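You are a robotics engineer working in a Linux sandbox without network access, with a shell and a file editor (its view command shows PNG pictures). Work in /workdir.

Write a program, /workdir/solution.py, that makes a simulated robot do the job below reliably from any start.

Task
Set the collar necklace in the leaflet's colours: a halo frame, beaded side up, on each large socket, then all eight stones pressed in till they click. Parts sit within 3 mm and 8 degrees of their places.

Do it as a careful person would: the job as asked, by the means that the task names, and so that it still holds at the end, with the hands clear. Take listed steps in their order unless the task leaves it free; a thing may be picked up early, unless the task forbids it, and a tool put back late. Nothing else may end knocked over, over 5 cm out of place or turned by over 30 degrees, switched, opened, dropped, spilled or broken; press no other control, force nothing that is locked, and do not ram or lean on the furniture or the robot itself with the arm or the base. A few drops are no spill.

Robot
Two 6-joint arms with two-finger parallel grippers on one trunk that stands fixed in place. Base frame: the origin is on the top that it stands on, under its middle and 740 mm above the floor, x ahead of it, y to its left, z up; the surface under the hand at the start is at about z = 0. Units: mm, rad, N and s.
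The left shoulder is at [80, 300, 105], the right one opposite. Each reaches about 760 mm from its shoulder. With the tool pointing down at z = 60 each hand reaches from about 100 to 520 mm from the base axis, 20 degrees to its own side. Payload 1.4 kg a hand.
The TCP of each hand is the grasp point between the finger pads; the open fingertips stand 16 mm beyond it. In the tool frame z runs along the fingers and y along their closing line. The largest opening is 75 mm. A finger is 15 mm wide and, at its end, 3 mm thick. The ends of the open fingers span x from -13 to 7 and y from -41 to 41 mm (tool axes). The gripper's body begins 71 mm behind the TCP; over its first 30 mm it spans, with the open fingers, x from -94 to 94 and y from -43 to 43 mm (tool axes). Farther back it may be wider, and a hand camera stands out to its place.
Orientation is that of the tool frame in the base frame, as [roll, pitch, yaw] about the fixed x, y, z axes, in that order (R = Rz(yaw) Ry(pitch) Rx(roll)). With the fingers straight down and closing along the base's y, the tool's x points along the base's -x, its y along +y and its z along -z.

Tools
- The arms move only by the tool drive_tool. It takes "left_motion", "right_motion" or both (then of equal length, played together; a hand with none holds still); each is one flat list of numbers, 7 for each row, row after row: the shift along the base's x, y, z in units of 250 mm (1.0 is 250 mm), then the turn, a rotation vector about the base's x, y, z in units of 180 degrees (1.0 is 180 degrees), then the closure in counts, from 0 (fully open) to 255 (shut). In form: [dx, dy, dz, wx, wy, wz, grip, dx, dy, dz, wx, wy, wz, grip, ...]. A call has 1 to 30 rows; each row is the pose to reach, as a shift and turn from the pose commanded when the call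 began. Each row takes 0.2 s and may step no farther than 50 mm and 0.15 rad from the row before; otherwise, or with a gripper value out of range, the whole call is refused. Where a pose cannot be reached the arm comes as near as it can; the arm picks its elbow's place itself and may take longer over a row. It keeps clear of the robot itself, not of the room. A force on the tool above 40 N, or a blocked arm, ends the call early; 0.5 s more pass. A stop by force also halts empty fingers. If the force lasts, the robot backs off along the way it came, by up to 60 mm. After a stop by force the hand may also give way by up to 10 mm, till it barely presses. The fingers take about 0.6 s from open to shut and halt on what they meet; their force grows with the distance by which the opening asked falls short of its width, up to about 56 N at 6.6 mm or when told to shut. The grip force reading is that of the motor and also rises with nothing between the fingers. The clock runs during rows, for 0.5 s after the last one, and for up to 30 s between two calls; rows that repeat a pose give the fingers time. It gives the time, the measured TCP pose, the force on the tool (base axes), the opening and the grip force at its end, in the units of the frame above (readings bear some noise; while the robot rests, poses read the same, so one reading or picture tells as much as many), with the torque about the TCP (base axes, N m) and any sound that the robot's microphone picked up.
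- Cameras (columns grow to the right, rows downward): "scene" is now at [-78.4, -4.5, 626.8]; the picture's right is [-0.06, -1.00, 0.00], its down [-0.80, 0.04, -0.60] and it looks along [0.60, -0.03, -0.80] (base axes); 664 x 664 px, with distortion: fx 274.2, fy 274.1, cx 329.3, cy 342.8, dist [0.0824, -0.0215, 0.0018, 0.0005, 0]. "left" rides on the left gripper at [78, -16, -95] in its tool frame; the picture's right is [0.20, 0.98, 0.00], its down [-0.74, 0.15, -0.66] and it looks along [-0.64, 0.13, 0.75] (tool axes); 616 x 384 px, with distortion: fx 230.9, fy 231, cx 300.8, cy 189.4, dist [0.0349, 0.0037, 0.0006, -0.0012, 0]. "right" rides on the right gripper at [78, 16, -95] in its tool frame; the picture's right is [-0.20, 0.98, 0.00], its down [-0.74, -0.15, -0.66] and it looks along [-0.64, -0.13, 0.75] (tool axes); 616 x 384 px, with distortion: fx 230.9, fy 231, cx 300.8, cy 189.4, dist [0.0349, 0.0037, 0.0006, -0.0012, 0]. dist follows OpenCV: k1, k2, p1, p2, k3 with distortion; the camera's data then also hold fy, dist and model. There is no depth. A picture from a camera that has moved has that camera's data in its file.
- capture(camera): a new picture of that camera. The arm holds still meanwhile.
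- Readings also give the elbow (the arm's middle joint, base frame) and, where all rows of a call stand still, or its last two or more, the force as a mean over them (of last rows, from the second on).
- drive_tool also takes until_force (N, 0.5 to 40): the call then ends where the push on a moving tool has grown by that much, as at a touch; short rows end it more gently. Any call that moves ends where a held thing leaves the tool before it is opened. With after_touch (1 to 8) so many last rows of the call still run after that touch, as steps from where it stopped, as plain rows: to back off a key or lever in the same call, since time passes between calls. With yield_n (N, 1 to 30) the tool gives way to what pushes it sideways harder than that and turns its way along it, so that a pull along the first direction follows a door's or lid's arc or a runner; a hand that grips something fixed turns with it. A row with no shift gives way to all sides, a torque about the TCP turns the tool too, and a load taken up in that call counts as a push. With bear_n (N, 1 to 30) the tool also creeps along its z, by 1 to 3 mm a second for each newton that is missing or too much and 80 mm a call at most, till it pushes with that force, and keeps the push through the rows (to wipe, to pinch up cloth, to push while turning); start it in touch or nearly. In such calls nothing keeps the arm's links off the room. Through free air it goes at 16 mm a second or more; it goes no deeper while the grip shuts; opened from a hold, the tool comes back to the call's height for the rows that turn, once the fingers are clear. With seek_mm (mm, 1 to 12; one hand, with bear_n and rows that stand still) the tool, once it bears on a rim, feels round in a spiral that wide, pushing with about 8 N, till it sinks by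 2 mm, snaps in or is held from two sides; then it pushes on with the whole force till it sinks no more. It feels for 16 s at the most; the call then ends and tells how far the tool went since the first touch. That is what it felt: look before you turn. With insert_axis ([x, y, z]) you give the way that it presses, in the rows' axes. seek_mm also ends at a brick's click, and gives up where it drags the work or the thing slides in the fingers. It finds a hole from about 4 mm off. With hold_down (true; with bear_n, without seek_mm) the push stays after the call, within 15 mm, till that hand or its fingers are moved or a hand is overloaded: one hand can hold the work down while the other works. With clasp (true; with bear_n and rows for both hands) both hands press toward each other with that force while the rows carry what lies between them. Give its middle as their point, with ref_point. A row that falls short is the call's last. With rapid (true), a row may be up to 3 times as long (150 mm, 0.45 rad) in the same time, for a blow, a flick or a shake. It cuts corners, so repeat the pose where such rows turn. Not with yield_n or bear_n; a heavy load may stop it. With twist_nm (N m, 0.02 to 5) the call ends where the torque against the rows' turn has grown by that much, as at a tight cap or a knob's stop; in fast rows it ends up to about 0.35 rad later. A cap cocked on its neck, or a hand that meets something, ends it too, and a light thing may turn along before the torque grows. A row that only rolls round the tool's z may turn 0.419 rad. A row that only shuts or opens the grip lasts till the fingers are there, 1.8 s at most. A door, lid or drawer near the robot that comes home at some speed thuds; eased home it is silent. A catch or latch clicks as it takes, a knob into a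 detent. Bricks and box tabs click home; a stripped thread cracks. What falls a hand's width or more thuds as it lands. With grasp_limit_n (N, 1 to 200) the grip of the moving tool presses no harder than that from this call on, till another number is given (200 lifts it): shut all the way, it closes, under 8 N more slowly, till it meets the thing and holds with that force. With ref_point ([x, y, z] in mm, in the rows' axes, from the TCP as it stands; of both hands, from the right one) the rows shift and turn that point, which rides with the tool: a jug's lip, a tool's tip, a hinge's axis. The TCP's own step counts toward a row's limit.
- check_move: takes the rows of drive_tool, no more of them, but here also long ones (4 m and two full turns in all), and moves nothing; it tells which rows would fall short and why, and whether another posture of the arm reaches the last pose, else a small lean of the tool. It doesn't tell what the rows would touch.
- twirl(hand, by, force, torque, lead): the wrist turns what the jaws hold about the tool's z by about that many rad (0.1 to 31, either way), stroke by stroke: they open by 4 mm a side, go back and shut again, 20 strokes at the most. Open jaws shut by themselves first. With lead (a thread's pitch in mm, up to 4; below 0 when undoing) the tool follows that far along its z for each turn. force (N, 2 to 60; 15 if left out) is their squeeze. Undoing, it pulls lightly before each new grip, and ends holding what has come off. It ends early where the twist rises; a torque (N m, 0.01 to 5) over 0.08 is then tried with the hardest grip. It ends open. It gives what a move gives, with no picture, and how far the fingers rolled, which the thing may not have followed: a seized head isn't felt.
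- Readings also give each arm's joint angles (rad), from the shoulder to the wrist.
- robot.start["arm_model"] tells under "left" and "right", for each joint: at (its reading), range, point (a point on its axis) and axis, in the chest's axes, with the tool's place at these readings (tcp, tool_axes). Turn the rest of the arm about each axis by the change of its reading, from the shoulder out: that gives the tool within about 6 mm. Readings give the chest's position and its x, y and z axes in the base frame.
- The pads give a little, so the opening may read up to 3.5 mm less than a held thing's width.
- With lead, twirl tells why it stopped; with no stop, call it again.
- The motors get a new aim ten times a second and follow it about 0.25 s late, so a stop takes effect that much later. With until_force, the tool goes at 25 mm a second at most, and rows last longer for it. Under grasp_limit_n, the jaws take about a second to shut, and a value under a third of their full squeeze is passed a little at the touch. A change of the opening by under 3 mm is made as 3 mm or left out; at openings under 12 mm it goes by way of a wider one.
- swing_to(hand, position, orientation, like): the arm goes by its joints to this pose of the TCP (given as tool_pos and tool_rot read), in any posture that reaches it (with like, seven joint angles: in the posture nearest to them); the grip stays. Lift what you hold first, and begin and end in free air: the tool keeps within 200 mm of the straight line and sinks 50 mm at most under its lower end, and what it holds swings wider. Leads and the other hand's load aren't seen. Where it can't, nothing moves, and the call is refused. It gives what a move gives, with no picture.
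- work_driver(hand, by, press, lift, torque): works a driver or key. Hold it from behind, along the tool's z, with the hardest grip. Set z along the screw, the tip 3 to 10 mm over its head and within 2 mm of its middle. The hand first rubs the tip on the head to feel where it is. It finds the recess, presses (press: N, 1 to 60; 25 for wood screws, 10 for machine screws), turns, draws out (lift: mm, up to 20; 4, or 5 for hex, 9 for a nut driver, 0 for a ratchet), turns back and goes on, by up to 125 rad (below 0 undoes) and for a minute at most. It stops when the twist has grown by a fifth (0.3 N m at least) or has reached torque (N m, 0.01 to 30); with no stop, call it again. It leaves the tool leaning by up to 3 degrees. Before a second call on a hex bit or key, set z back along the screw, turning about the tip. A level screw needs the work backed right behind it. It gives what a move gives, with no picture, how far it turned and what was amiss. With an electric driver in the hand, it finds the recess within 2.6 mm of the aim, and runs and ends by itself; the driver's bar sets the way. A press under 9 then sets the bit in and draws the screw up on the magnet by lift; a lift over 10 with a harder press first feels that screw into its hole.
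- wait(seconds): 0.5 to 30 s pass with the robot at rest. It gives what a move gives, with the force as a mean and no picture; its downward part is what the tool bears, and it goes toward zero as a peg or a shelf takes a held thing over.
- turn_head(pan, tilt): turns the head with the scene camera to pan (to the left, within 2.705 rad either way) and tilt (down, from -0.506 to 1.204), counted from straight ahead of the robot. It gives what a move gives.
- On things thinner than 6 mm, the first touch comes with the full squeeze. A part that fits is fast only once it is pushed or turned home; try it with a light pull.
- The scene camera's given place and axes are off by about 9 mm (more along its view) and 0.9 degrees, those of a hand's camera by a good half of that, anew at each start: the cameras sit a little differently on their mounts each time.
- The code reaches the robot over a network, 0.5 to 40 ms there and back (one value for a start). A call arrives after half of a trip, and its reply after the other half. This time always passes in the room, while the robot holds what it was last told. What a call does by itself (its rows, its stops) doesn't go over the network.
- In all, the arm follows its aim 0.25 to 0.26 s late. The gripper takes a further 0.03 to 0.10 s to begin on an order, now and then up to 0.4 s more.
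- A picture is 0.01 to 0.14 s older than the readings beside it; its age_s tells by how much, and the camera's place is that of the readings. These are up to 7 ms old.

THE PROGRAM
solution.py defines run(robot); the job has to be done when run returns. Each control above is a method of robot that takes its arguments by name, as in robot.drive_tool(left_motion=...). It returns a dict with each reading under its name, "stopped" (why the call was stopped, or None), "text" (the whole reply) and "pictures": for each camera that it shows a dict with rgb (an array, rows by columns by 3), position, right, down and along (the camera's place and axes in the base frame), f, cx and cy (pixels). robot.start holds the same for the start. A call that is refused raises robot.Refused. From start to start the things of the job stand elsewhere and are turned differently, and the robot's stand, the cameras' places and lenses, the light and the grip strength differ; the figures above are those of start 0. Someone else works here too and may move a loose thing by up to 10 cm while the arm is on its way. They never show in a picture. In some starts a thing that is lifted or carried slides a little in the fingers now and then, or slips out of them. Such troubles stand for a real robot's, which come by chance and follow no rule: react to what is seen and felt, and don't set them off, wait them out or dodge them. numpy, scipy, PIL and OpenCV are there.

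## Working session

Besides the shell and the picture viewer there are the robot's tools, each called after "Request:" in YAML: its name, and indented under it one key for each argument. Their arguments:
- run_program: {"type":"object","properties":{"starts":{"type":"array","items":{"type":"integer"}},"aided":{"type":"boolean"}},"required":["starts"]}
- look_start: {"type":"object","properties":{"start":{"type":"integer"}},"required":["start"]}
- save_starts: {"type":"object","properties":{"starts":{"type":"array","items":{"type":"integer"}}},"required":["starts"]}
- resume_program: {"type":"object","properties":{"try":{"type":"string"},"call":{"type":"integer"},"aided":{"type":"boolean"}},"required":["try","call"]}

Start 0 reads:
time_s: 0.0
left_tool_pos: [396.6, 295.1, 112.7]
left_tool_rot: [-3.133, -0.019, -3.141]
left_contact_force: [-0.3, -0.1, 0.0]
left_wrist_torque: [-0.01, 0.04, 0.03]
left_grip_width: 75.0
left_gripper_force: 0.1
left_joint angles: [0.009, 0.442, 0.0, 1.335, 1.382, 1.562, 0.009]
left_elbow: [193.0, 299.0, 344.1]
right_tool_pos: [396.5, -295.1, 119.4]
right_tool_rot: [3.135, -0.037, 3.14]
right_contact_force: [0.0, -0.2, 0.3]
right_wrist_torque: [-0.02, 0.02, -0.03]
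right_grip_width: 75.0
right_gripper_force: 0.0
right_joint angles: [0.009, 0.461, 0.0, 1.285, 1.431, 1.564, 0.01]
right_elbow: [197.1, -299.0, 340.9]
chest position: [0.1, 0.0, 105.0]
chest axes: [[1.0, 0.0, 0.0], [0.0, 1.0, 0.0], [0.0, 0.0, 1.0]]
head pan, tilt: [-0.056, 0.927]
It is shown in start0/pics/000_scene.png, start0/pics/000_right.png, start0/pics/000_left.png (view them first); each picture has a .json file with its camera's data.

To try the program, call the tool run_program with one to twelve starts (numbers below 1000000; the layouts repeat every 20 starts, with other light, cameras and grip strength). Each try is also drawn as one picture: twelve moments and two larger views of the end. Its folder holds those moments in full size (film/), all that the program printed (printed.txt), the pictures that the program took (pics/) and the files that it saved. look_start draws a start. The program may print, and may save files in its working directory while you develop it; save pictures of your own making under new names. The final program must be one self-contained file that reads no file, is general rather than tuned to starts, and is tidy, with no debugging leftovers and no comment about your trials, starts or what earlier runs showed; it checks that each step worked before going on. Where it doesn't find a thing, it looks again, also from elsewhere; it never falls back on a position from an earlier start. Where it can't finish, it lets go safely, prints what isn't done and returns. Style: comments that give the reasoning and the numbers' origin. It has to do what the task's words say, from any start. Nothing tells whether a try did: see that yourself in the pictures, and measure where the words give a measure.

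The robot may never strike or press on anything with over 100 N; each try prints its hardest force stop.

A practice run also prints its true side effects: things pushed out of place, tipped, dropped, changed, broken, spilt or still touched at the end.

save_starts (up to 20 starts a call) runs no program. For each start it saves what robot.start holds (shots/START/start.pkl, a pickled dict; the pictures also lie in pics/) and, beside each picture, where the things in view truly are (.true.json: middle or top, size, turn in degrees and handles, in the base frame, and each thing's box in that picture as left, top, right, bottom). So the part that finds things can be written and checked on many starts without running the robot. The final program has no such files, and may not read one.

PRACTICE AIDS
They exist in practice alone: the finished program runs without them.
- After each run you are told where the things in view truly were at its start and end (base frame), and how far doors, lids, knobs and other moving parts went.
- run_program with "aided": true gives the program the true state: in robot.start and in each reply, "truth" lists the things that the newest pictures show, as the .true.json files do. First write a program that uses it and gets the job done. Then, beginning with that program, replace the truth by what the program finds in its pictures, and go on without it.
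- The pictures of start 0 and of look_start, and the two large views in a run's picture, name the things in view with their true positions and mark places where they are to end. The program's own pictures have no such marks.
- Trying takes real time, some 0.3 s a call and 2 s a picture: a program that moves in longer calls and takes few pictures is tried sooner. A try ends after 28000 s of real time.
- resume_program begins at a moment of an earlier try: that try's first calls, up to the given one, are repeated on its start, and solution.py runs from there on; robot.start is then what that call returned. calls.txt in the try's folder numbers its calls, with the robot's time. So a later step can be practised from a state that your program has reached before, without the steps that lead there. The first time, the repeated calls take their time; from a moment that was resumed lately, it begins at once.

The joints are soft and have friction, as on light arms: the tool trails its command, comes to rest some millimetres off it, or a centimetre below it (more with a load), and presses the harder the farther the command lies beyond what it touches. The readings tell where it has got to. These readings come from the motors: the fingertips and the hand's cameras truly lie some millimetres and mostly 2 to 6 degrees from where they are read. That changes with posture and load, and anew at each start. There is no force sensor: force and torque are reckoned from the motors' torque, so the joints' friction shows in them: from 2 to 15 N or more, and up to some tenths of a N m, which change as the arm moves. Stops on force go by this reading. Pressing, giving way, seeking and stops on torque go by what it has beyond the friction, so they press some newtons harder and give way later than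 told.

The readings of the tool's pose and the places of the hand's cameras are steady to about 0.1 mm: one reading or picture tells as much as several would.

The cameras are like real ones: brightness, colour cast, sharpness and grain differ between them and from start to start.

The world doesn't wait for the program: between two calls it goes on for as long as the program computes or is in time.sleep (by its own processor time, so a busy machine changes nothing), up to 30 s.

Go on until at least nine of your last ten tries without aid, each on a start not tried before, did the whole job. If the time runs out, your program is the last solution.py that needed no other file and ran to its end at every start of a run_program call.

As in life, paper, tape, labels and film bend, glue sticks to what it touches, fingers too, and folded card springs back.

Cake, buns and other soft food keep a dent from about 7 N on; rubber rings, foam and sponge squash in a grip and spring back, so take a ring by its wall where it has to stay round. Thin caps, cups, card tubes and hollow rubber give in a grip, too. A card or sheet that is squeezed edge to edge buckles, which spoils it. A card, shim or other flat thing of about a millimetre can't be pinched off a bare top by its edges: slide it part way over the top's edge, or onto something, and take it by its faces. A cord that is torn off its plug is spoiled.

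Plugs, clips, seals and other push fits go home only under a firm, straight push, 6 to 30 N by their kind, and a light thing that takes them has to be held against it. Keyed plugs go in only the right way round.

```bash
cd /workdir; ls -laR . | head -50; cat start0/pics/*.json; nproc; free -g; python3 -V; python3 -c "import cv2, scipy, numpy; print(cv2.__version__, scipy.__version__, numpy.__version__)"
```

```text
.:
total 16
drwxr-xr-x  4 agent agent 4096 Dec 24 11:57 .
drwxr-xr-x 22 root  root  4096 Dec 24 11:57 ..
drwxr-xr-x  2 agent agent 4096 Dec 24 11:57 pics
drwxr-xr-x  3 agent agent 4096 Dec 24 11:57 start0

./pics:
total 8
drwxr-xr-x 2 agent agent 4096 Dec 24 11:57 .
drwxr-xr-x 4 agent agent 4096 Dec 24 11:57 ..

./start0:
total 12
drwxr-xr-x 3 agent agent 4096 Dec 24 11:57 .
drwxr-xr-x 4 agent agent 4096 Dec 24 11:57 ..
drwxr-xr-x 2 agent agent 4096 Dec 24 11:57 pics

./start0/pics:
total 1156
drwxr-xr-x 2 agent agent   4096 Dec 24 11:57 .
drwxr-xr-x 3 agent agent   4096 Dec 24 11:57 ..
-rw-r--r-- 1 agent agent    273 Jan  1  1970 000_left.json
-rw-r--r-- 1 agent agent 320510 Jan  1  1970 000_left.png
-rw-r--r-- 1 agent agent    274 Jan  1  1970 000_right.json
-rw-r--r-- 1 agent agent 275628 Jan  1  1970 000_right.png
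-rw-r--r-- 1 agent agent    271 Jan  1  1970 000_scene.json
-rw-r--r-- 1 agent agent 560190 Jan  1  1970 000_scene.png
{"position": [320.5, 278.9, 209.0], "right": [-0.2032, 0.9791, -0.0065], "down": [0.7504, 0.1599, 0.6414], "along": [0.629, 0.1255, -0.7672], "f": 230.9, "cx": 300.8, "cy": 189.4, "fy": 231.0, "dist": [0.0349, 0.0037, 0.0006, -0.0012, 0], "model": "radial", "age_s": 0.048}{"position": [321.5, -280.4, 216.2], "right": [0.205, 0.9788, -0.0021], "down": [0.7611, -0.1581, 0.629], "along": [0.6153, -0.1305, -0.7774], "f": 230.9, "cx": 300.8, "cy": 189.4, "fy": 231.0, "dist": [0.0349, 0.0037, 0.0006, -0.0012, 0], "model": "radial", "age_s": 0.028}{"position": [-78.4, -4.5, 626.8], "right": [-0.055, -0.9985, 0.0], "down": [-0.7985, 0.0439, -0.6004], "along": [0.5995, -0.033, -0.7997], "f": 274.2, "cx": 329.3, "cy": 342.8, "fy": 274.1, "dist": [0.0824, -0.0215, 0.0018, 0.0005, 0], "model": "radial", "age_s": 0.019}2
               total        used        free      shared  buff/cache   available
Mem:               3           0           3           0           0           3
Swap:              0           0           0
Python 3.13.15
4.12.0 1.16.1 2.3.5
```

View /workdir/start0/pics/000_scene.png

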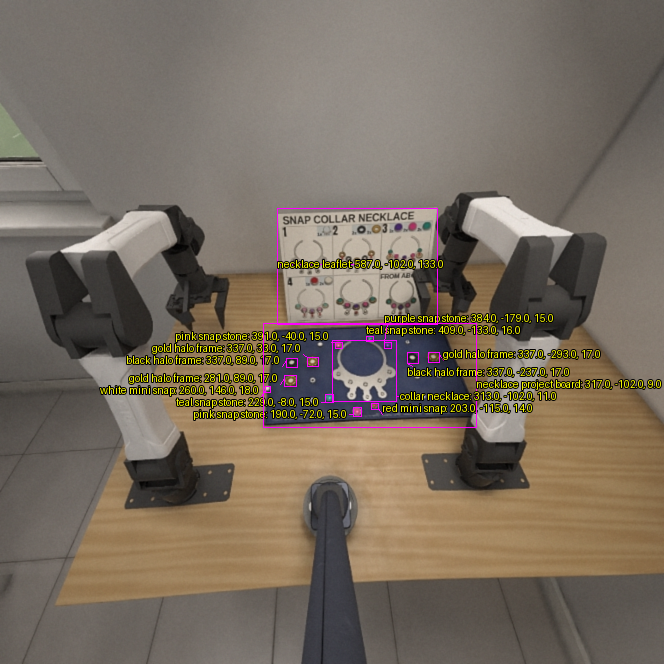

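View /workdir/start0/pics/000_right.png

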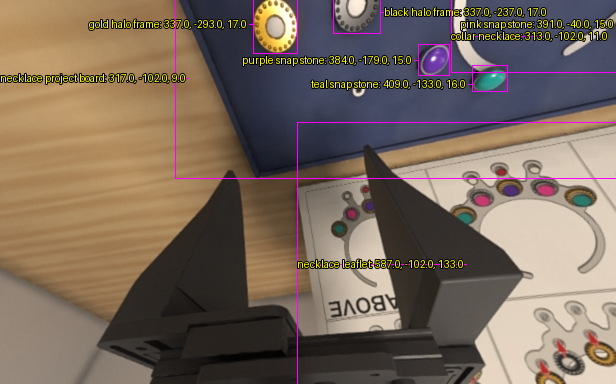

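View /workdir/start0/pics/000_left.png

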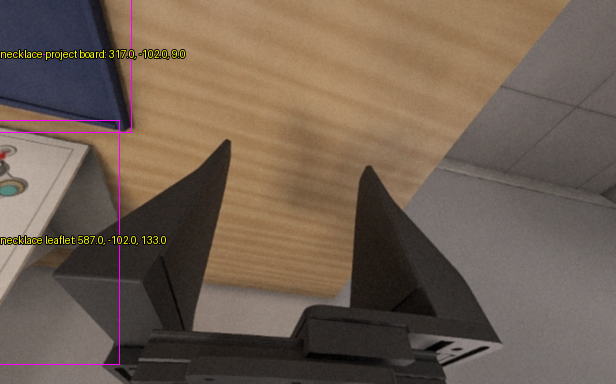

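Request:
save_starts:
  starts: [0,1,2,3,4,5,6,7,8,9,10,11,12,13,14,15,16,17,18,19]

```text
shots/0: start.pkl, pics/000_scene.true.json, pics/000_right.true.json, pics/000_left.true.json
shots/1: start.pkl, pics/000_scene.true.json, pics/000_right.true.json, pics/000_left.true.json
shots/2: start.pkl, pics/000_scene.true.json, pics/000_right.true.json, pics/000_left.true.json
shots/3: start.pkl, pics/000_scene.true.json, pics/000_right.true.json, pics/000_left.true.json
shots/4: start.pkl, pics/000_scene.true.json, pics/000_right.true.json, pics/000_left.true.json
shots/5: start.pkl, pics/000_scene.true.json, pics/000_right.true.json, pics/000_left.true.json
shots/6: start.pkl, pics/000_scene.true.json, pics/000_right.true.json, pics/000_left.true.json
shots/7: start.pkl, pics/000_scene.true.json, pics/000_right.true.json, pics/000_left.true.json
shots/8: start.pkl, pics/000_scene.true.json, pics/000_right.true.json, pics/000_left.true.json
shots/9: start.pkl, pics/000_scene.true.json, pics/000_right.true.json, pics/000_left.true.json
shots/10: start.pkl, pics/000_scene.true.json, pics/000_right.true.json, pics/000_left.true.json
shots/11: start.pkl, pics/000_scene.true.json, pics/000_right.true.json, pics/000_left.true.json
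shots/12: start.pkl, pics/000_scene.true.json, pics/000_right.true.json, pics/000_left.true.json
shots/13: start.pkl, pics/000_scene.true.json, pics/000_right.true.json, pics/000_left.true.json
shots/14: start.pkl, pics/000_scene.true.json, pics/000_right.true.json, pics/000_left.true.json
shots/15: start.pkl, pics/000_scene.true.json, pics/000_right.true.json, pics/000_left.true.json
shots/16: start.pkl, pics/000_scene.true.json, pics/000_right.true.json, pics/000_left.true.json
shots/17: start.pkl, pics/000_scene.true.json, pics/000_right.true.json, pics/000_left.true.json
shots/18: start.pkl, pics/000_scene.true.json, pics/000_right.true.json, pics/000_left.true.json
shots/19: start.pkl, pics/000_scene.true.json, pics/000_right.true.json, pics/000_left.true.json
```

Request:
look_start:
  start: 1

```text
time_s: 0.0
left_tool_pos: [396.1, 295.2, 120.1]
left_tool_rot: [-3.135, -0.019, -3.136]
left_contact_force: [-0.7, 0.1, -0.6]
left_wrist_torque: [-0.02, 0.0, 0.02]
left_grip_width: 75.0
left_gripper_force: 0.0
left_joint angles: [0.009, 0.443, 0.0, 1.306, 1.414, 1.562, 0.014]
left_elbow: [192.9, 298.9, 343.8]
right_tool_pos: [395.4, -295.2, 126.1]
right_tool_rot: [3.135, -0.031, 3.14]
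right_contact_force: [0.4, 0.0, 0.4]
right_wrist_torque: [-0.01, 0.03, -0.01]
right_grip_width: 75.0
right_gripper_force: 0.1
right_joint angles: [0.009, 0.456, 0.0, 1.265, 1.452, 1.562, 0.01]
right_elbow: [196.0, -298.9, 341.9]
chest position: [0.1, -0.0, 104.9]
chest axes: [[1.0, 0.0, 0.0], [0.0, 1.0, 0.0], [0.0, 0.0, 1.0]]
head pan, tilt: [-0.106, 0.97]
pictures: runs/002_start1/pics/000_scene.png, runs/002_start1/pics/000_right.png, runs/002_start1/pics/000_left.png
```

```bash
cd /workdir; ls -R shots/0; cat shots/0/pics/000_scene.true.json; echo; python3 -c "
import pickle
s=pickle.load(open('shots/0/start.pkl','rb'))
for k,v in s.items():
    if k=='pictures':
        for c,p in v.items():
            print(c,{a:(b if a!='rgb' else b.shape) for a,b in p.items()})
    else: print(k,repr(v))
"
```

```text
shots/0:
pics
start.pkl

shots/0/pics:
000_left.json
000_left.png
000_left.true.json
000_right.json
000_right.png
000_right.true.json
000_scene.json
000_scene.png
000_scene.true.json
{"time_s": 0.0, "things": [{"name": "gold halo frame", "centre": [337.0, 33.0, 17.0], "size": [30.0, 30.0, 3.0], "yaw": -90.0, "tilt": 0, "foot_top_z": [15.0, 18.0], "box": [307, 357, 318, 366]}, {"name": "black halo frame", "centre": [337.0, 89.0, 17.0], "size": [30.0, 30.0, 3.0], "yaw": -90.0, "tilt": 0, "foot_top_z": [15.0, 18.0], "box": [286, 358, 297, 367]}, {"name": "gold halo frame", "centre": [337.0, -293.0, 17.0], "size": [30.0, 30.0, 3.0], "yaw": -90.0, "tilt": 0, "foot_top_z": [15.0, 18.0], "box": [428, 352, 439, 362]}, {"name": "black halo frame", "centre": [337.0, -237.0, 17.0], "size": [30.0, 30.0, 3.0], "yaw": -90.0, "tilt": 0, "foot_top_z": [15.0, 18.0], "box": [407, 352, 418, 363]}, {"name": "gold halo frame", "centre": [281.0, 89.0, 17.0], "size": [30.0, 30.0, 3.0],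 "yaw": -90.0, "tilt": 0, "foot_top_z": [15.0, 18.0], "box": [284, 375, 296, 386]}, {"name": "teal snap stone", "centre": [409.0, -133.0, 16.0], "size": [20.0, 20.0, 13.0], "yaw": -156.0, "tilt": 31, "foot_top_z": [3.0, 28.0], "box": [366, 336, 373, 341]}, {"name": "pink snap stone", "centre": [391.0, -40.0, 15.0], "size": [20.0, 20.0, 13.0], "yaw": 39.0, "tilt": 0, "foot_top_z": [8.0, 21.0], "box": [335, 342, 342, 348]}, {"name": "purple snap stone", "centre": [384.0, -179.0, 15.0], "size": [20.0, 20.0, 13.0], "yaw": 153.0, "tilt": 0, "foot_top_z": [8.0, 21.0], "box": [384, 342, 391, 348]}, {"name": "pink snap stone", "centre": [190.0, -72.0, 15.0], "size": [20.0, 20.0, 13.0], "yaw": 140.0, "tilt": 0, "foot_top_z": [8.0, 21.0], "box": [353, 407, 361, 416]}, {"name": "teal snap stone", "centre": [229.0, -8.0, 15.0], "size": [20.0, 20.0, 13.0], "yaw": 28.0, "tilt": 0, "foot_top_z": [8.0, 21.0], "box": [325, 394, 333, 402]}, {"name": "white mini snap", "centre": [260.0, 146.0, 18.0], "size": [13.0, 13.0, 11.0], "yaw": 140.0, "tilt": 0, "foot_top_z": [12.0, 24.0], "box": [265, 386, 270, 392]}, {"name": "red mini snap", "centre": [203.0, -115.0, 14.0], "size": [13.0, 13.0, 11.0], "yaw": 99.0, "tilt": 0, "foot_top_z": [8.0, 20.0], "box": [371, 403, 378, 409]}, {"name": "necklace project board", "centre": [317.0, -102.0, 9.0], "size": [500.0, 290.0, 18.0], "yaw": -90.0, "tilt": 0, "foot_top_z": [0.0, 18.0], "box": [263, 323, 476, 427]}, {"name": "collar necklace", "centre": [313.0, -102.0, 11.0], "size": [167.0, 188.0, 6.0], "yaw": -90.0, "tilt": 0, "foot_top_z": [8.0, 14.0], "box": [332, 340, 396, 401]}, {"name": "necklace leaflet", "centre": [587.0, -102.0, 133.0], "size": [420.0, 193.0, 265.0], "yaw": -90.0, "tilt": 0, "foot_top_z": [0.0, 265.0], "box": [277, 208, 437, 324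]}]}
stopped None
text 'time_s: 0.0\nleft_tool_pos: [396.6, 295.1, 112.7]\nleft_tool_rot: [-3.133, -0.019, -3.141]\nleft_contact_force: [-0.3, -0.1, 0.0]\nleft_wrist_torque: [-0.01, 0.04, 0.03]\nleft_grip_width: 75.0\nleft_gripper_force: 0.1\nleft_joint angles: [0.009, 0.442, 0.0, 1.335, 1.382, 1.562, 0.009]\nleft_elbow: [193.0, 299.0, 344.1]\nright_tool_pos: [396.5, -295.1, 119.4]\nright_tool_rot: [3.135, -0.037, 3.14]\nright_contact_force: [0.0, -0.2, 0.3]\nright_wrist_torque: [-0.02, 0.02, -0.03]\nright_grip_width: 75.0\nright_gripper_force: 0.0\nright_joint angles: [0.009, 0.461, 0.0, 1.285, 1.431, 1.564, 0.01]\nright_elbow: [197.1, -299.0, 340.9]\nchest position: [0.1, 0.0, 105.0]\nchest axes: [[1.0, 0.0, 0.0], [0.0, 1.0, 0.0], [0.0, 0.0, 1.0]]\nhead pan, tilt: [-0.056, 0.927]'
time_s 0.0
left_tool_pos [396.6, 295.1, 112.7]
left_tool_rot [-3.133, -0.019, -3.141]
left_contact_force [-0.3, -0.1, 0.0]
left_wrist_torque [-0.01, 0.04, 0.03]
left_grip_width 75.0
left_gripper_force 0.1
left_joint angles [0.009, 0.442, 0.0, 1.335, 1.382, 1.562, 0.009]
left_elbow [193.0, 299.0, 344.1]
right_tool_pos [396.5, -295.1, 119.4]
right_tool_rot [3.135, -0.037, 3.14]
right_contact_force [0.0, -0.2, 0.3]
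right_wrist_torque [-0.02, 0.02, -0.03]
right_grip_width 75.0
right_gripper_force 0.0
right_joint angles [0.009, 0.461, 0.0, 1.285, 1.431, 1.564, 0.01]
right_elbow [197.1, -299.0, 340.9]
chest position [0.1, 0.0, 105.0]
chest axes [[1.0, 0.0, 0.0], [0.0, 1.0, 0.0], [0.0, 0.0, 1.0]]
head pan, tilt [-0.056, 0.927]
scene {'position': array([-78.4,  -4.5, 626.8]), 'right': array([-0.055 , -0.9985,  0.    ]), 'down': array([-0.7985,  0.0439, -0.6004]), 'along': array([ 0.5995, -0.033 , -0.7997]), 'f': 274.2, 'cx': 329.3, 'cy': 342.8, 'fy': 274.1, 'dist': array([ 0.0824, -0.0215,  0.0018,  0.0005,  0.    ]), 'model': 'radial', 'age_s': 0.019, 'rgb': (664, 664, 3)}
right {'position': array([ 321.5, -280.4,  216.2]), 'right': array([ 0.205 ,  0.9788, -0.0021]), 'down': array([ 0.7611, -0.1581,  0.629 ]), 'along': array([ 0.6153, -0.1305, -0.7774]), 'f': 230.9, 'cx': 300.8, 'cy': 189.4, 'fy': 231.0, 'dist': array([ 0.0349,  0.0037,  0.0006, -0.0012,  0.    ]), 'model': 'radial', 'age_s': 0.028, 'rgb': (384, 616, 3)}
left {'position': array([320.5, 278.9, 209. ]), 'right': array([-0.2032,  0.9791, -0.0065]), 'down': array([0.7504, 0.1599, 0.6414]), 'along': array([ 0.629 ,  0.1255, -0.7672]), 'f': 230.9, 'cx': 300.8, 'cy': 189.4, 'fy': 231.0, 'dist': array([ 0.0349,  0.0037,  0.0006, -0.0012,  0.    ]), 'model': 'radial', 'age_s': 0.048, 'rgb': (384, 616, 3)}
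arm_model {'left': {'at': [0.00873, 0.44227, 0.0, 1.33483, 1.38282, 1.56172, 0.00908], 'range': [[-2.58309, 3.01942], [-1.53589, 2.05949], [0.0, 0.0], [0.03491, 3.05433], [-1.53589, 1.53589], [0.03491, 3.10669], [-2.05949, 2.05949]], 'point': [[60.0, 300.0, -40.9], [80.0, 299.8, 0.0], [80.0, 299.8, 0.0], [193.0, 298.8, 238.6], [445.1, 296.6, 247.2], [483.2, 296.3, 172.5], [443.1, 296.3, 137.9]], 'axis': [[0.0, 0.0, -1.0], [0.0088, 1.0, 0.0], [0.0, 0.0, 0.0], [0.0088, 1.0, 0.0], [0.0088, 1.0, 0.0], [0.9998, -0.0088, -0.0183], [0.0183, 0.009, 0.9998]], 'slides': [False, False, False, False, False, False, False], 'tcp': [396.7, 295.1, 7.7], 'tool_axes': [[-0.9998, -0.0004, 0.0183], [-0.0005, 1.0, -0.009], [-0.0183, -0.009, -0.9998]]}, 'right': {'at': [0.0096, 0.46094, 0.0, 1.28491, 1.43169, 1.56347, 0.011], 'range': [[-2.58309, 3.01942], [-1.53589, 2.05949], [0.0, 0.0], [0.03491, 3.05433], [-1.53589, 1.53589], [0.03491, 3.10669], [-2.05949, 2.05949]], 'point': [[60.0, -300.0, -40.9], [80.0, -299.8, 0.0], [80.0, -299.8, 0.0], [197.4, -298.7, 236.5], [449.1, -296.3, 252.9], [485.9, -295.9, 177.6], [445.2, -296.1, 143.7]], 'axis': [[0.0, 0.0, 1.0], [-0.0095, 1.0, 0.0], [0.0, 0.0, 0.0], [-0.0095, 1.0, 0.0], [-0.0095, 1.0, 0.0], [-0.9993, -0.0095, 0.0358], [-0.0358, 0.007, -0.9993]], 'slides': [False, False, False, False, False, False, False], 'tcp': [396.5, -295.1, 14.4], 'tool_axes': [[-0.9994, 0.0015, 0.0359], [0.0017, 1.0, 0.0069], [-0.0358, 0.007, -0.9993]]}}
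```

View /workdir/runs/002_start1/pics/000_scene.png

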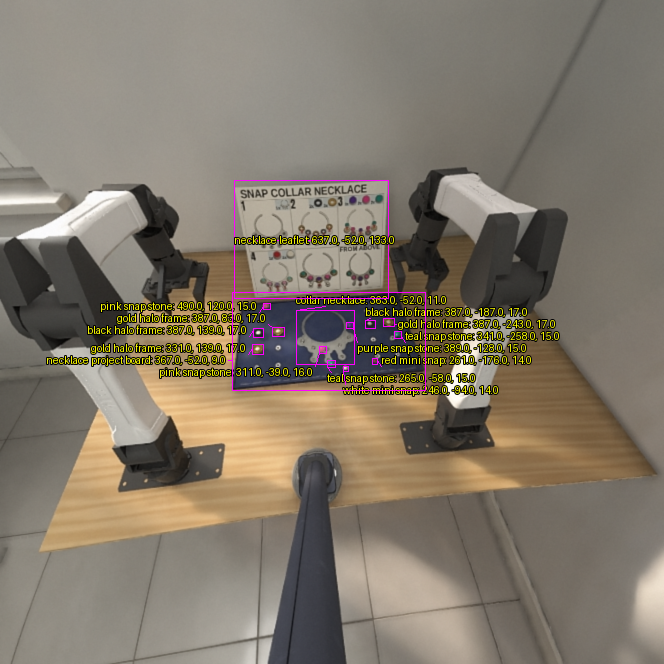

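```bash
cd /workdir; python3 -c "
import json
for i in range(20):
    seen={}
    for c in ['scene','left','right']:
        t=json.load(open(f'shots/{i}/pics/000_{c}.true.json'))['things']
        for x in t:
            seen[(x['name'],tuple(x['centre']))]=x
    print('== start',i,len(seen))
    for k in sorted(seen):
        x=seen[k]
        print('  ',x['name'][:18].ljust(18),x['centre'],x['yaw'],x['tilt'],x['foot_top_z'], {a:b for a,b in x.items() if a not in ('name','centre','yaw','tilt','foot_top_z','box','size')} or '')
" > /tmp/truths.txt; head -130 /tmp/truths.txt
python3 -c "
import pickle,cv2,numpy as np
s=pickle.load(open('shots/0/start.pkl','rb'))
im=s['pictures']['scene']['rgb'][195:440,245:490]
cv2.imwrite('/tmp/a.png',cv2.resize(im[:,:,::-1],None,fx=5,fy=5,interpolation=cv2.INTER_CUBIC))
im=s['pictures']['right']['rgb']
cv2.imwrite('/tmp/b.png',cv2.resize(im[::-1,::-1,::-1],None,fx=2.5,fy=2.5,interpolation=cv2.INTER_CUBIC))
"
```

```text
== start 0 15
   black halo frame   [337.0, -237.0, 17.0] -90.0 0 [15.0, 18.0] 
   black halo frame   [337.0, 89.0, 17.0] -90.0 0 [15.0, 18.0] 
   collar necklace    [313.0, -102.0, 11.0] -90.0 0 [8.0, 14.0] 
   gold halo frame    [281.0, 89.0, 17.0] -90.0 0 [15.0, 18.0] 
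   gold halo frame    [337.0, -293.0, 17.0] -90.0 0 [15.0, 18.0] 
   gold halo frame    [337.0, 33.0, 17.0] -90.0 0 [15.0, 18.0] 
   necklace leaflet   [587.0, -102.0, 133.0] -90.0 0 [0.0, 265.0] 
   necklace project b [317.0, -102.0, 9.0] -90.0 0 [0.0, 18.0] 
   pink snap stone    [190.0, -72.0, 15.0] 140.0 0 [8.0, 21.0] 
   pink snap stone    [391.0, -40.0, 15.0] 39.0 0 [8.0, 21.0] 
   purple snap stone  [384.0, -179.0, 15.0] 153.0 0 [8.0, 21.0] 
   red mini snap      [203.0, -115.0, 14.0] 99.0 0 [8.0, 20.0] 
   teal snap stone    [229.0, -8.0, 15.0] 28.0 0 [8.0, 21.0] 
   teal snap stone    [409.0, -133.0, 16.0] -156.0 31 [3.0, 28.0] 
   white mini snap    [260.0, 146.0, 18.0] 140.0 0 [12.0, 24.0] 
== start 1 16
   black halo frame   [387.0, -187.0, 17.0] -90.0 0 [15.0, 18.0] 
   black halo frame   [387.0, 139.0, 17.0] -90.0 0 [15.0, 18.0] 
   collar necklace    [363.0, -52.0, 11.0] -90.0 0 [8.0, 14.0] 
   gold halo frame    [331.0, 139.0, 17.0] -90.0 0 [15.0, 18.0] 
   gold halo frame    [387.0, -243.0, 17.0] -90.0 0 [15.0, 18.0] 
   gold halo frame    [387.0, 83.0, 17.0] -90.0 0 [15.0, 18.0] 
   necklace leaflet   [637.0, -52.0, 133.0] -90.0 0 [0.0, 265.0] 
   necklace project b [367.0, -52.0, 9.0] -90.0 0 [0.0, 18.0] 
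   pink snap stone    [311.0, -39.0, 16.0] -102.0 37 [3.0, 29.0] 
   pink snap stone    [490.0, 120.0, 15.0] -14.0 0 [8.0, 21.0] 
   purple snap stone  [389.0, -128.0, 15.0] 19.0 0 [8.0, 21.0] 
   red mini snap      [261.0, -176.0, 14.0] 161.0 0 [8.0, 20.0] 
   teal snap stone    [265.0, -58.0, 15.0] 146.0 0 [8.0, 21.0] 
   teal snap stone    [341.0, -258.0, 15.0] -102.0 0 [8.0, 21.0] 
   white mini snap    [246.0, -94.0, 14.0] -162.0 0 [8.0, 20.0] 
   white mini snap    [478.0, -145.0, 14.0] -103.0 0 [8.0, 20.0] 
== start 2 16
   black halo frame   [287.0, -137.0, 17.0] -90.0 0 [15.0, 18.0] 
   black halo frame   [287.0, 189.0, 17.0] -90.0 0 [15.0, 18.0] 
   collar necklace    [263.0, -2.0, 11.0] -90.0 0 [8.0, 14.0] 
   gold halo frame    [231.0, 189.0, 17.0] -90.0 0 [15.0, 18.0] 
   gold halo frame    [287.0, -193.0, 17.0] -90.0 0 [15.0, 18.0] 
   gold halo frame    [287.0, 133.0, 17.0] -90.0 0 [15.0, 18.0] 
   necklace leaflet   [537.0, -2.0, 133.0] -90.0 0 [0.0, 265.0] 
   necklace project b [267.0, -2.0, 9.0] -90.0 0 [0.0, 18.0] 
   pink snap stone    [182.0, 11.0, 16.0] -69.0 33 [3.0, 28.0] 
   pink snap stone    [328.0, -92.0, 15.0] -178.0 0 [8.0, 21.0] 
   purple snap stone  [289.0, -72.0, 15.0] 30.0 0 [8.0, 21.0] 
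   red mini snap      [218.0, -30.0, 16.0] 88.0 4 [9.0, 22.0] 
   teal snap stone    [195.0, -169.0, 15.0] -51.0 0 [8.0, 21.0] 
   teal snap stone    [391.0, -93.0, 15.0] -39.0 0 [8.0, 21.0] 
   white mini snap    [126.0, -114.0, 18.0] 113.0 0 [12.0, 24.0] 
   white mini snap    [407.0, -13.0, 18.0] -42.0 0 [12.0, 24.0] 
== start 3 16
   black halo frame   [287.0, -237.0, 17.0] -90.0 0 [15.0, 18.0] 
   black halo frame   [287.0, 89.0, 17.0] -90.0 0 [15.0, 18.0] 
   collar necklace    [263.0, -102.0, 11.0] -90.0 0 [8.0, 14.0] 
   gold halo frame    [231.0, 89.0, 17.0] -90.0 0 [15.0, 18.0] 
   gold halo frame    [287.0, -293.0, 17.0] -90.0 0 [15.0, 18.0] 
   gold halo frame    [287.0, 33.0, 17.0] -90.0 0 [15.0, 18.0] 
   necklace leaflet   [537.0, -102.0, 133.0] -90.0 0 [0.0, 265.0] 
   necklace project b [267.0, -102.0, 9.0] -90.0 0 [0.0, 18.0] 
   pink snap stone    [155.0, -215.0, 15.0] -61.0 0 [8.0, 21.0] 
   pink snap stone    [401.0, -200.0, 15.0] 58.0 7 [7.0, 23.0] 
   purple snap stone  [265.0, -57.0, 15.0] 34.0 0 [8.0, 21.0] 
   red mini snap      [205.0, -317.0, 14.0] 45.0 0 [8.0, 20.0] 
   teal snap stone    [222.0, 129.0, 15.0] -106.0 0 [8.0, 21.0] 
   teal snap stone    [400.0, -59.0, 15.0] -174.0 5 [7.0, 22.0] 
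   white mini snap    [156.0, -136.0, 14.0] 113.0 0 [8.0, 20.0] 
   white mini snap    [350.0, -59.0, 14.0] 22.0 0 [8.0, 20.0] 
== start 4 16
   black halo frame   [337.0, -237.0, 17.0] -90.0 0 [15.0, 18.0] 
   black halo frame   [337.0, 89.0, 17.0] -90.0 0 [15.0, 18.0] 
   collar necklace    [313.0, -102.0, 11.0] -90.0 0 [8.0, 14.0] 
   gold halo frame    [281.0, 89.0, 17.0] -90.0 0 [15.0, 18.0] 
   gold halo frame    [337.0, -293.0, 17.0] -90.0 0 [15.0, 18.0] 
   gold halo frame    [337.0, 33.0, 17.0] -90.0 0 [15.0, 18.0] 
   necklace leaflet   [587.0, -102.0, 133.0] -90.0 0 [0.0, 265.0] 
   necklace project b [317.0, -102.0, 9.0] -90.0 0 [0.0, 18.0] 
   pink snap stone    [219.0, -132.0, 15.0] -125.0 0 [8.0, 21.0] 
   pink snap stone    [322.0, -32.0, 15.0] 76.0 0 [8.0, 21.0] 
   purple snap stone  [415.0, -295.0, 15.0] -45.0 0 [8.0, 21.0] 
   red mini snap      [203.0, -210.0, 14.0] -33.0 0 [8.0, 20.0] 
   teal snap stone    [179.0, 154.0, 9.0] 71.0 51 [-4.0, 23.0] 
   teal snap stone    [339.0, -172.0, 15.0] -166.0 27 [3.0, 27.0] 
   white mini snap    [212.0, -67.0, 14.0] -103.0 0 [8.0, 20.0] 
   white mini snap    [428.0, 1.0, 14.0] -26.0 0 [8.0, 20.0] 
== start 5 16
   black halo frame   [387.0, -187.0, 17.0] -90.0 0 [15.0, 18.0] 
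   black halo frame   [387.0, 139.0, 17.0] -90.0 0 [15.0, 18.0] 
   collar necklace    [363.0, -52.0, 11.0] -90.0 0 [8.0, 14.0] 
   gold halo frame    [331.0, 139.0, 17.0] -90.0 0 [15.0, 18.0] 
   gold halo frame    [387.0, -243.0, 17.0] -90.0 0 [15.0, 18.0] 
   gold halo frame    [387.0, 83.0, 17.0] -90.0 0 [15.0, 18.0] 
   necklace leaflet   [637.0, -52.0, 133.0] -90.0 0 [0.0, 265.0] 
   necklace project b [367.0, -52.0, 9.0] -90.0 0 [0.0, 18.0] 
   pink snap stone    [279.0, -291.0, 15.0] 162.0 6 [7.0, 23.0] 
   pink snap stone    [475.0, -115.0, 15.0] 14.0 0 [8.0, 21.0] 
   purple snap stone  [474.0, -220.0, 15.0] -58.0 0 [8.0, 21.0] 
   red mini snap      [126.0, -154.0, 6.0] 172.0 0 [0.0, 12.0] 
   teal snap stone    [300.0, -176.0, 15.0] 82.0 0 [8.0, 21.0] 
   teal snap stone    [454.0, 4.0, 15.0] 50.0 0 [8.0, 21.0] 
   white mini snap    [304.0, 227.0, 6.0] 170.0 0 [0.0, 12.0] 
   white mini snap    [467.0, -260.0, 14.0] -12.0 0 [8.0, 20.0] 
== start 6 16
   black halo frame   [387.0, -137.0, 17.0] -90.0 0 [15.0, 18.0] 
   black halo frame   [387.0, 189.0, 17.0] -90.0 0 [15.0, 18.0] 
   collar necklace    [363.0, -2.0, 11.0] -90.0 0 [8.0, 14.0] 
   gold halo frame    [331.0, 189.0, 17.0] -90.0 0 [15.0, 18.0] 
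   gold halo frame    [387.0, -193.0, 17.0] -90.0 0 [15.0, 18.0] 
   gold halo frame    [387.0, 133.0, 17.0] -90.0 0 [15.0, 18.0] 
   necklace leaflet   [637.0, -2.0, 133.0] -90.0 0 [0.0, 265.0] 
   necklace project b [367.0, -2.0, 9.0] -90.0 0 [0.0, 18.0] 
   pink snap stone    [248.0, -199.0, 15.0] -156.0 0 [8.0, 21.0] 
   pink snap stone    [349.0, -26.0, 15.0] -104.0 0 [8.0, 21.0] 
   purple snap stone  [441.0, -148.0, 15.0] 18.0 25 [3.0, 26.0] 
   red mini snap      [151.0, -140.0, 6.0] 165.0 0 [0.0, 12.0] 
   teal snap stone    [227.0, 125.0, 19.0] 165.0 0 [12.0, 25.0] 
   teal snap stone    [477.0, 86.0, 15.0] -89.0 0 [8.0, 21.0] 
   white mini snap    [312.0, 286.0, 6.0] 4.0 0 [0.0, 12.0] 
   white mini snap    [440.0, 52.0, 14.0] -29.0 0 [8.0, 20.0] 
== start 7 16
   black halo frame   [337.0, -137.0, 17.0] -90.0 0 [15.0, 18.0] 
   black halo frame   [337.0, 189.0, 17.0] -90.0 0 [15.0, 18.0] 
   collar necklace    [313.0, -2.0, 11.0] -90.0 0 [8.0, 14.0] 
   gold halo frame    [281.0, 189.0, 17.0] -90.0 0 [15.0, 18.0] 
   gold halo frame    [337.0, -193.0, 17.0] -90.0 0 [15.0, 18.0] 
   gold halo frame    [337.0, 133.0, 17.0] -90.0 0 [15.0, 18.0] 
   necklace leaflet   [587.0, -2.0, 133.0] -90.0 0 [0.0, 265.0] 
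   necklace project b [317.0, -2.0, 9.0] -90.0 0 [0.0, 18.0] 
   pink snap stone    [249.0, -68.0, 15.0] 131.0 0 [8.0, 21.0] 
   pink snap stone    [431.0, 117.0, 15.0] 57.0 0 [8.0, 21.0] 
   purple snap stone  [348.0, -65.0, 17.0] 49.0 0 [10.0, 23.0] 
```

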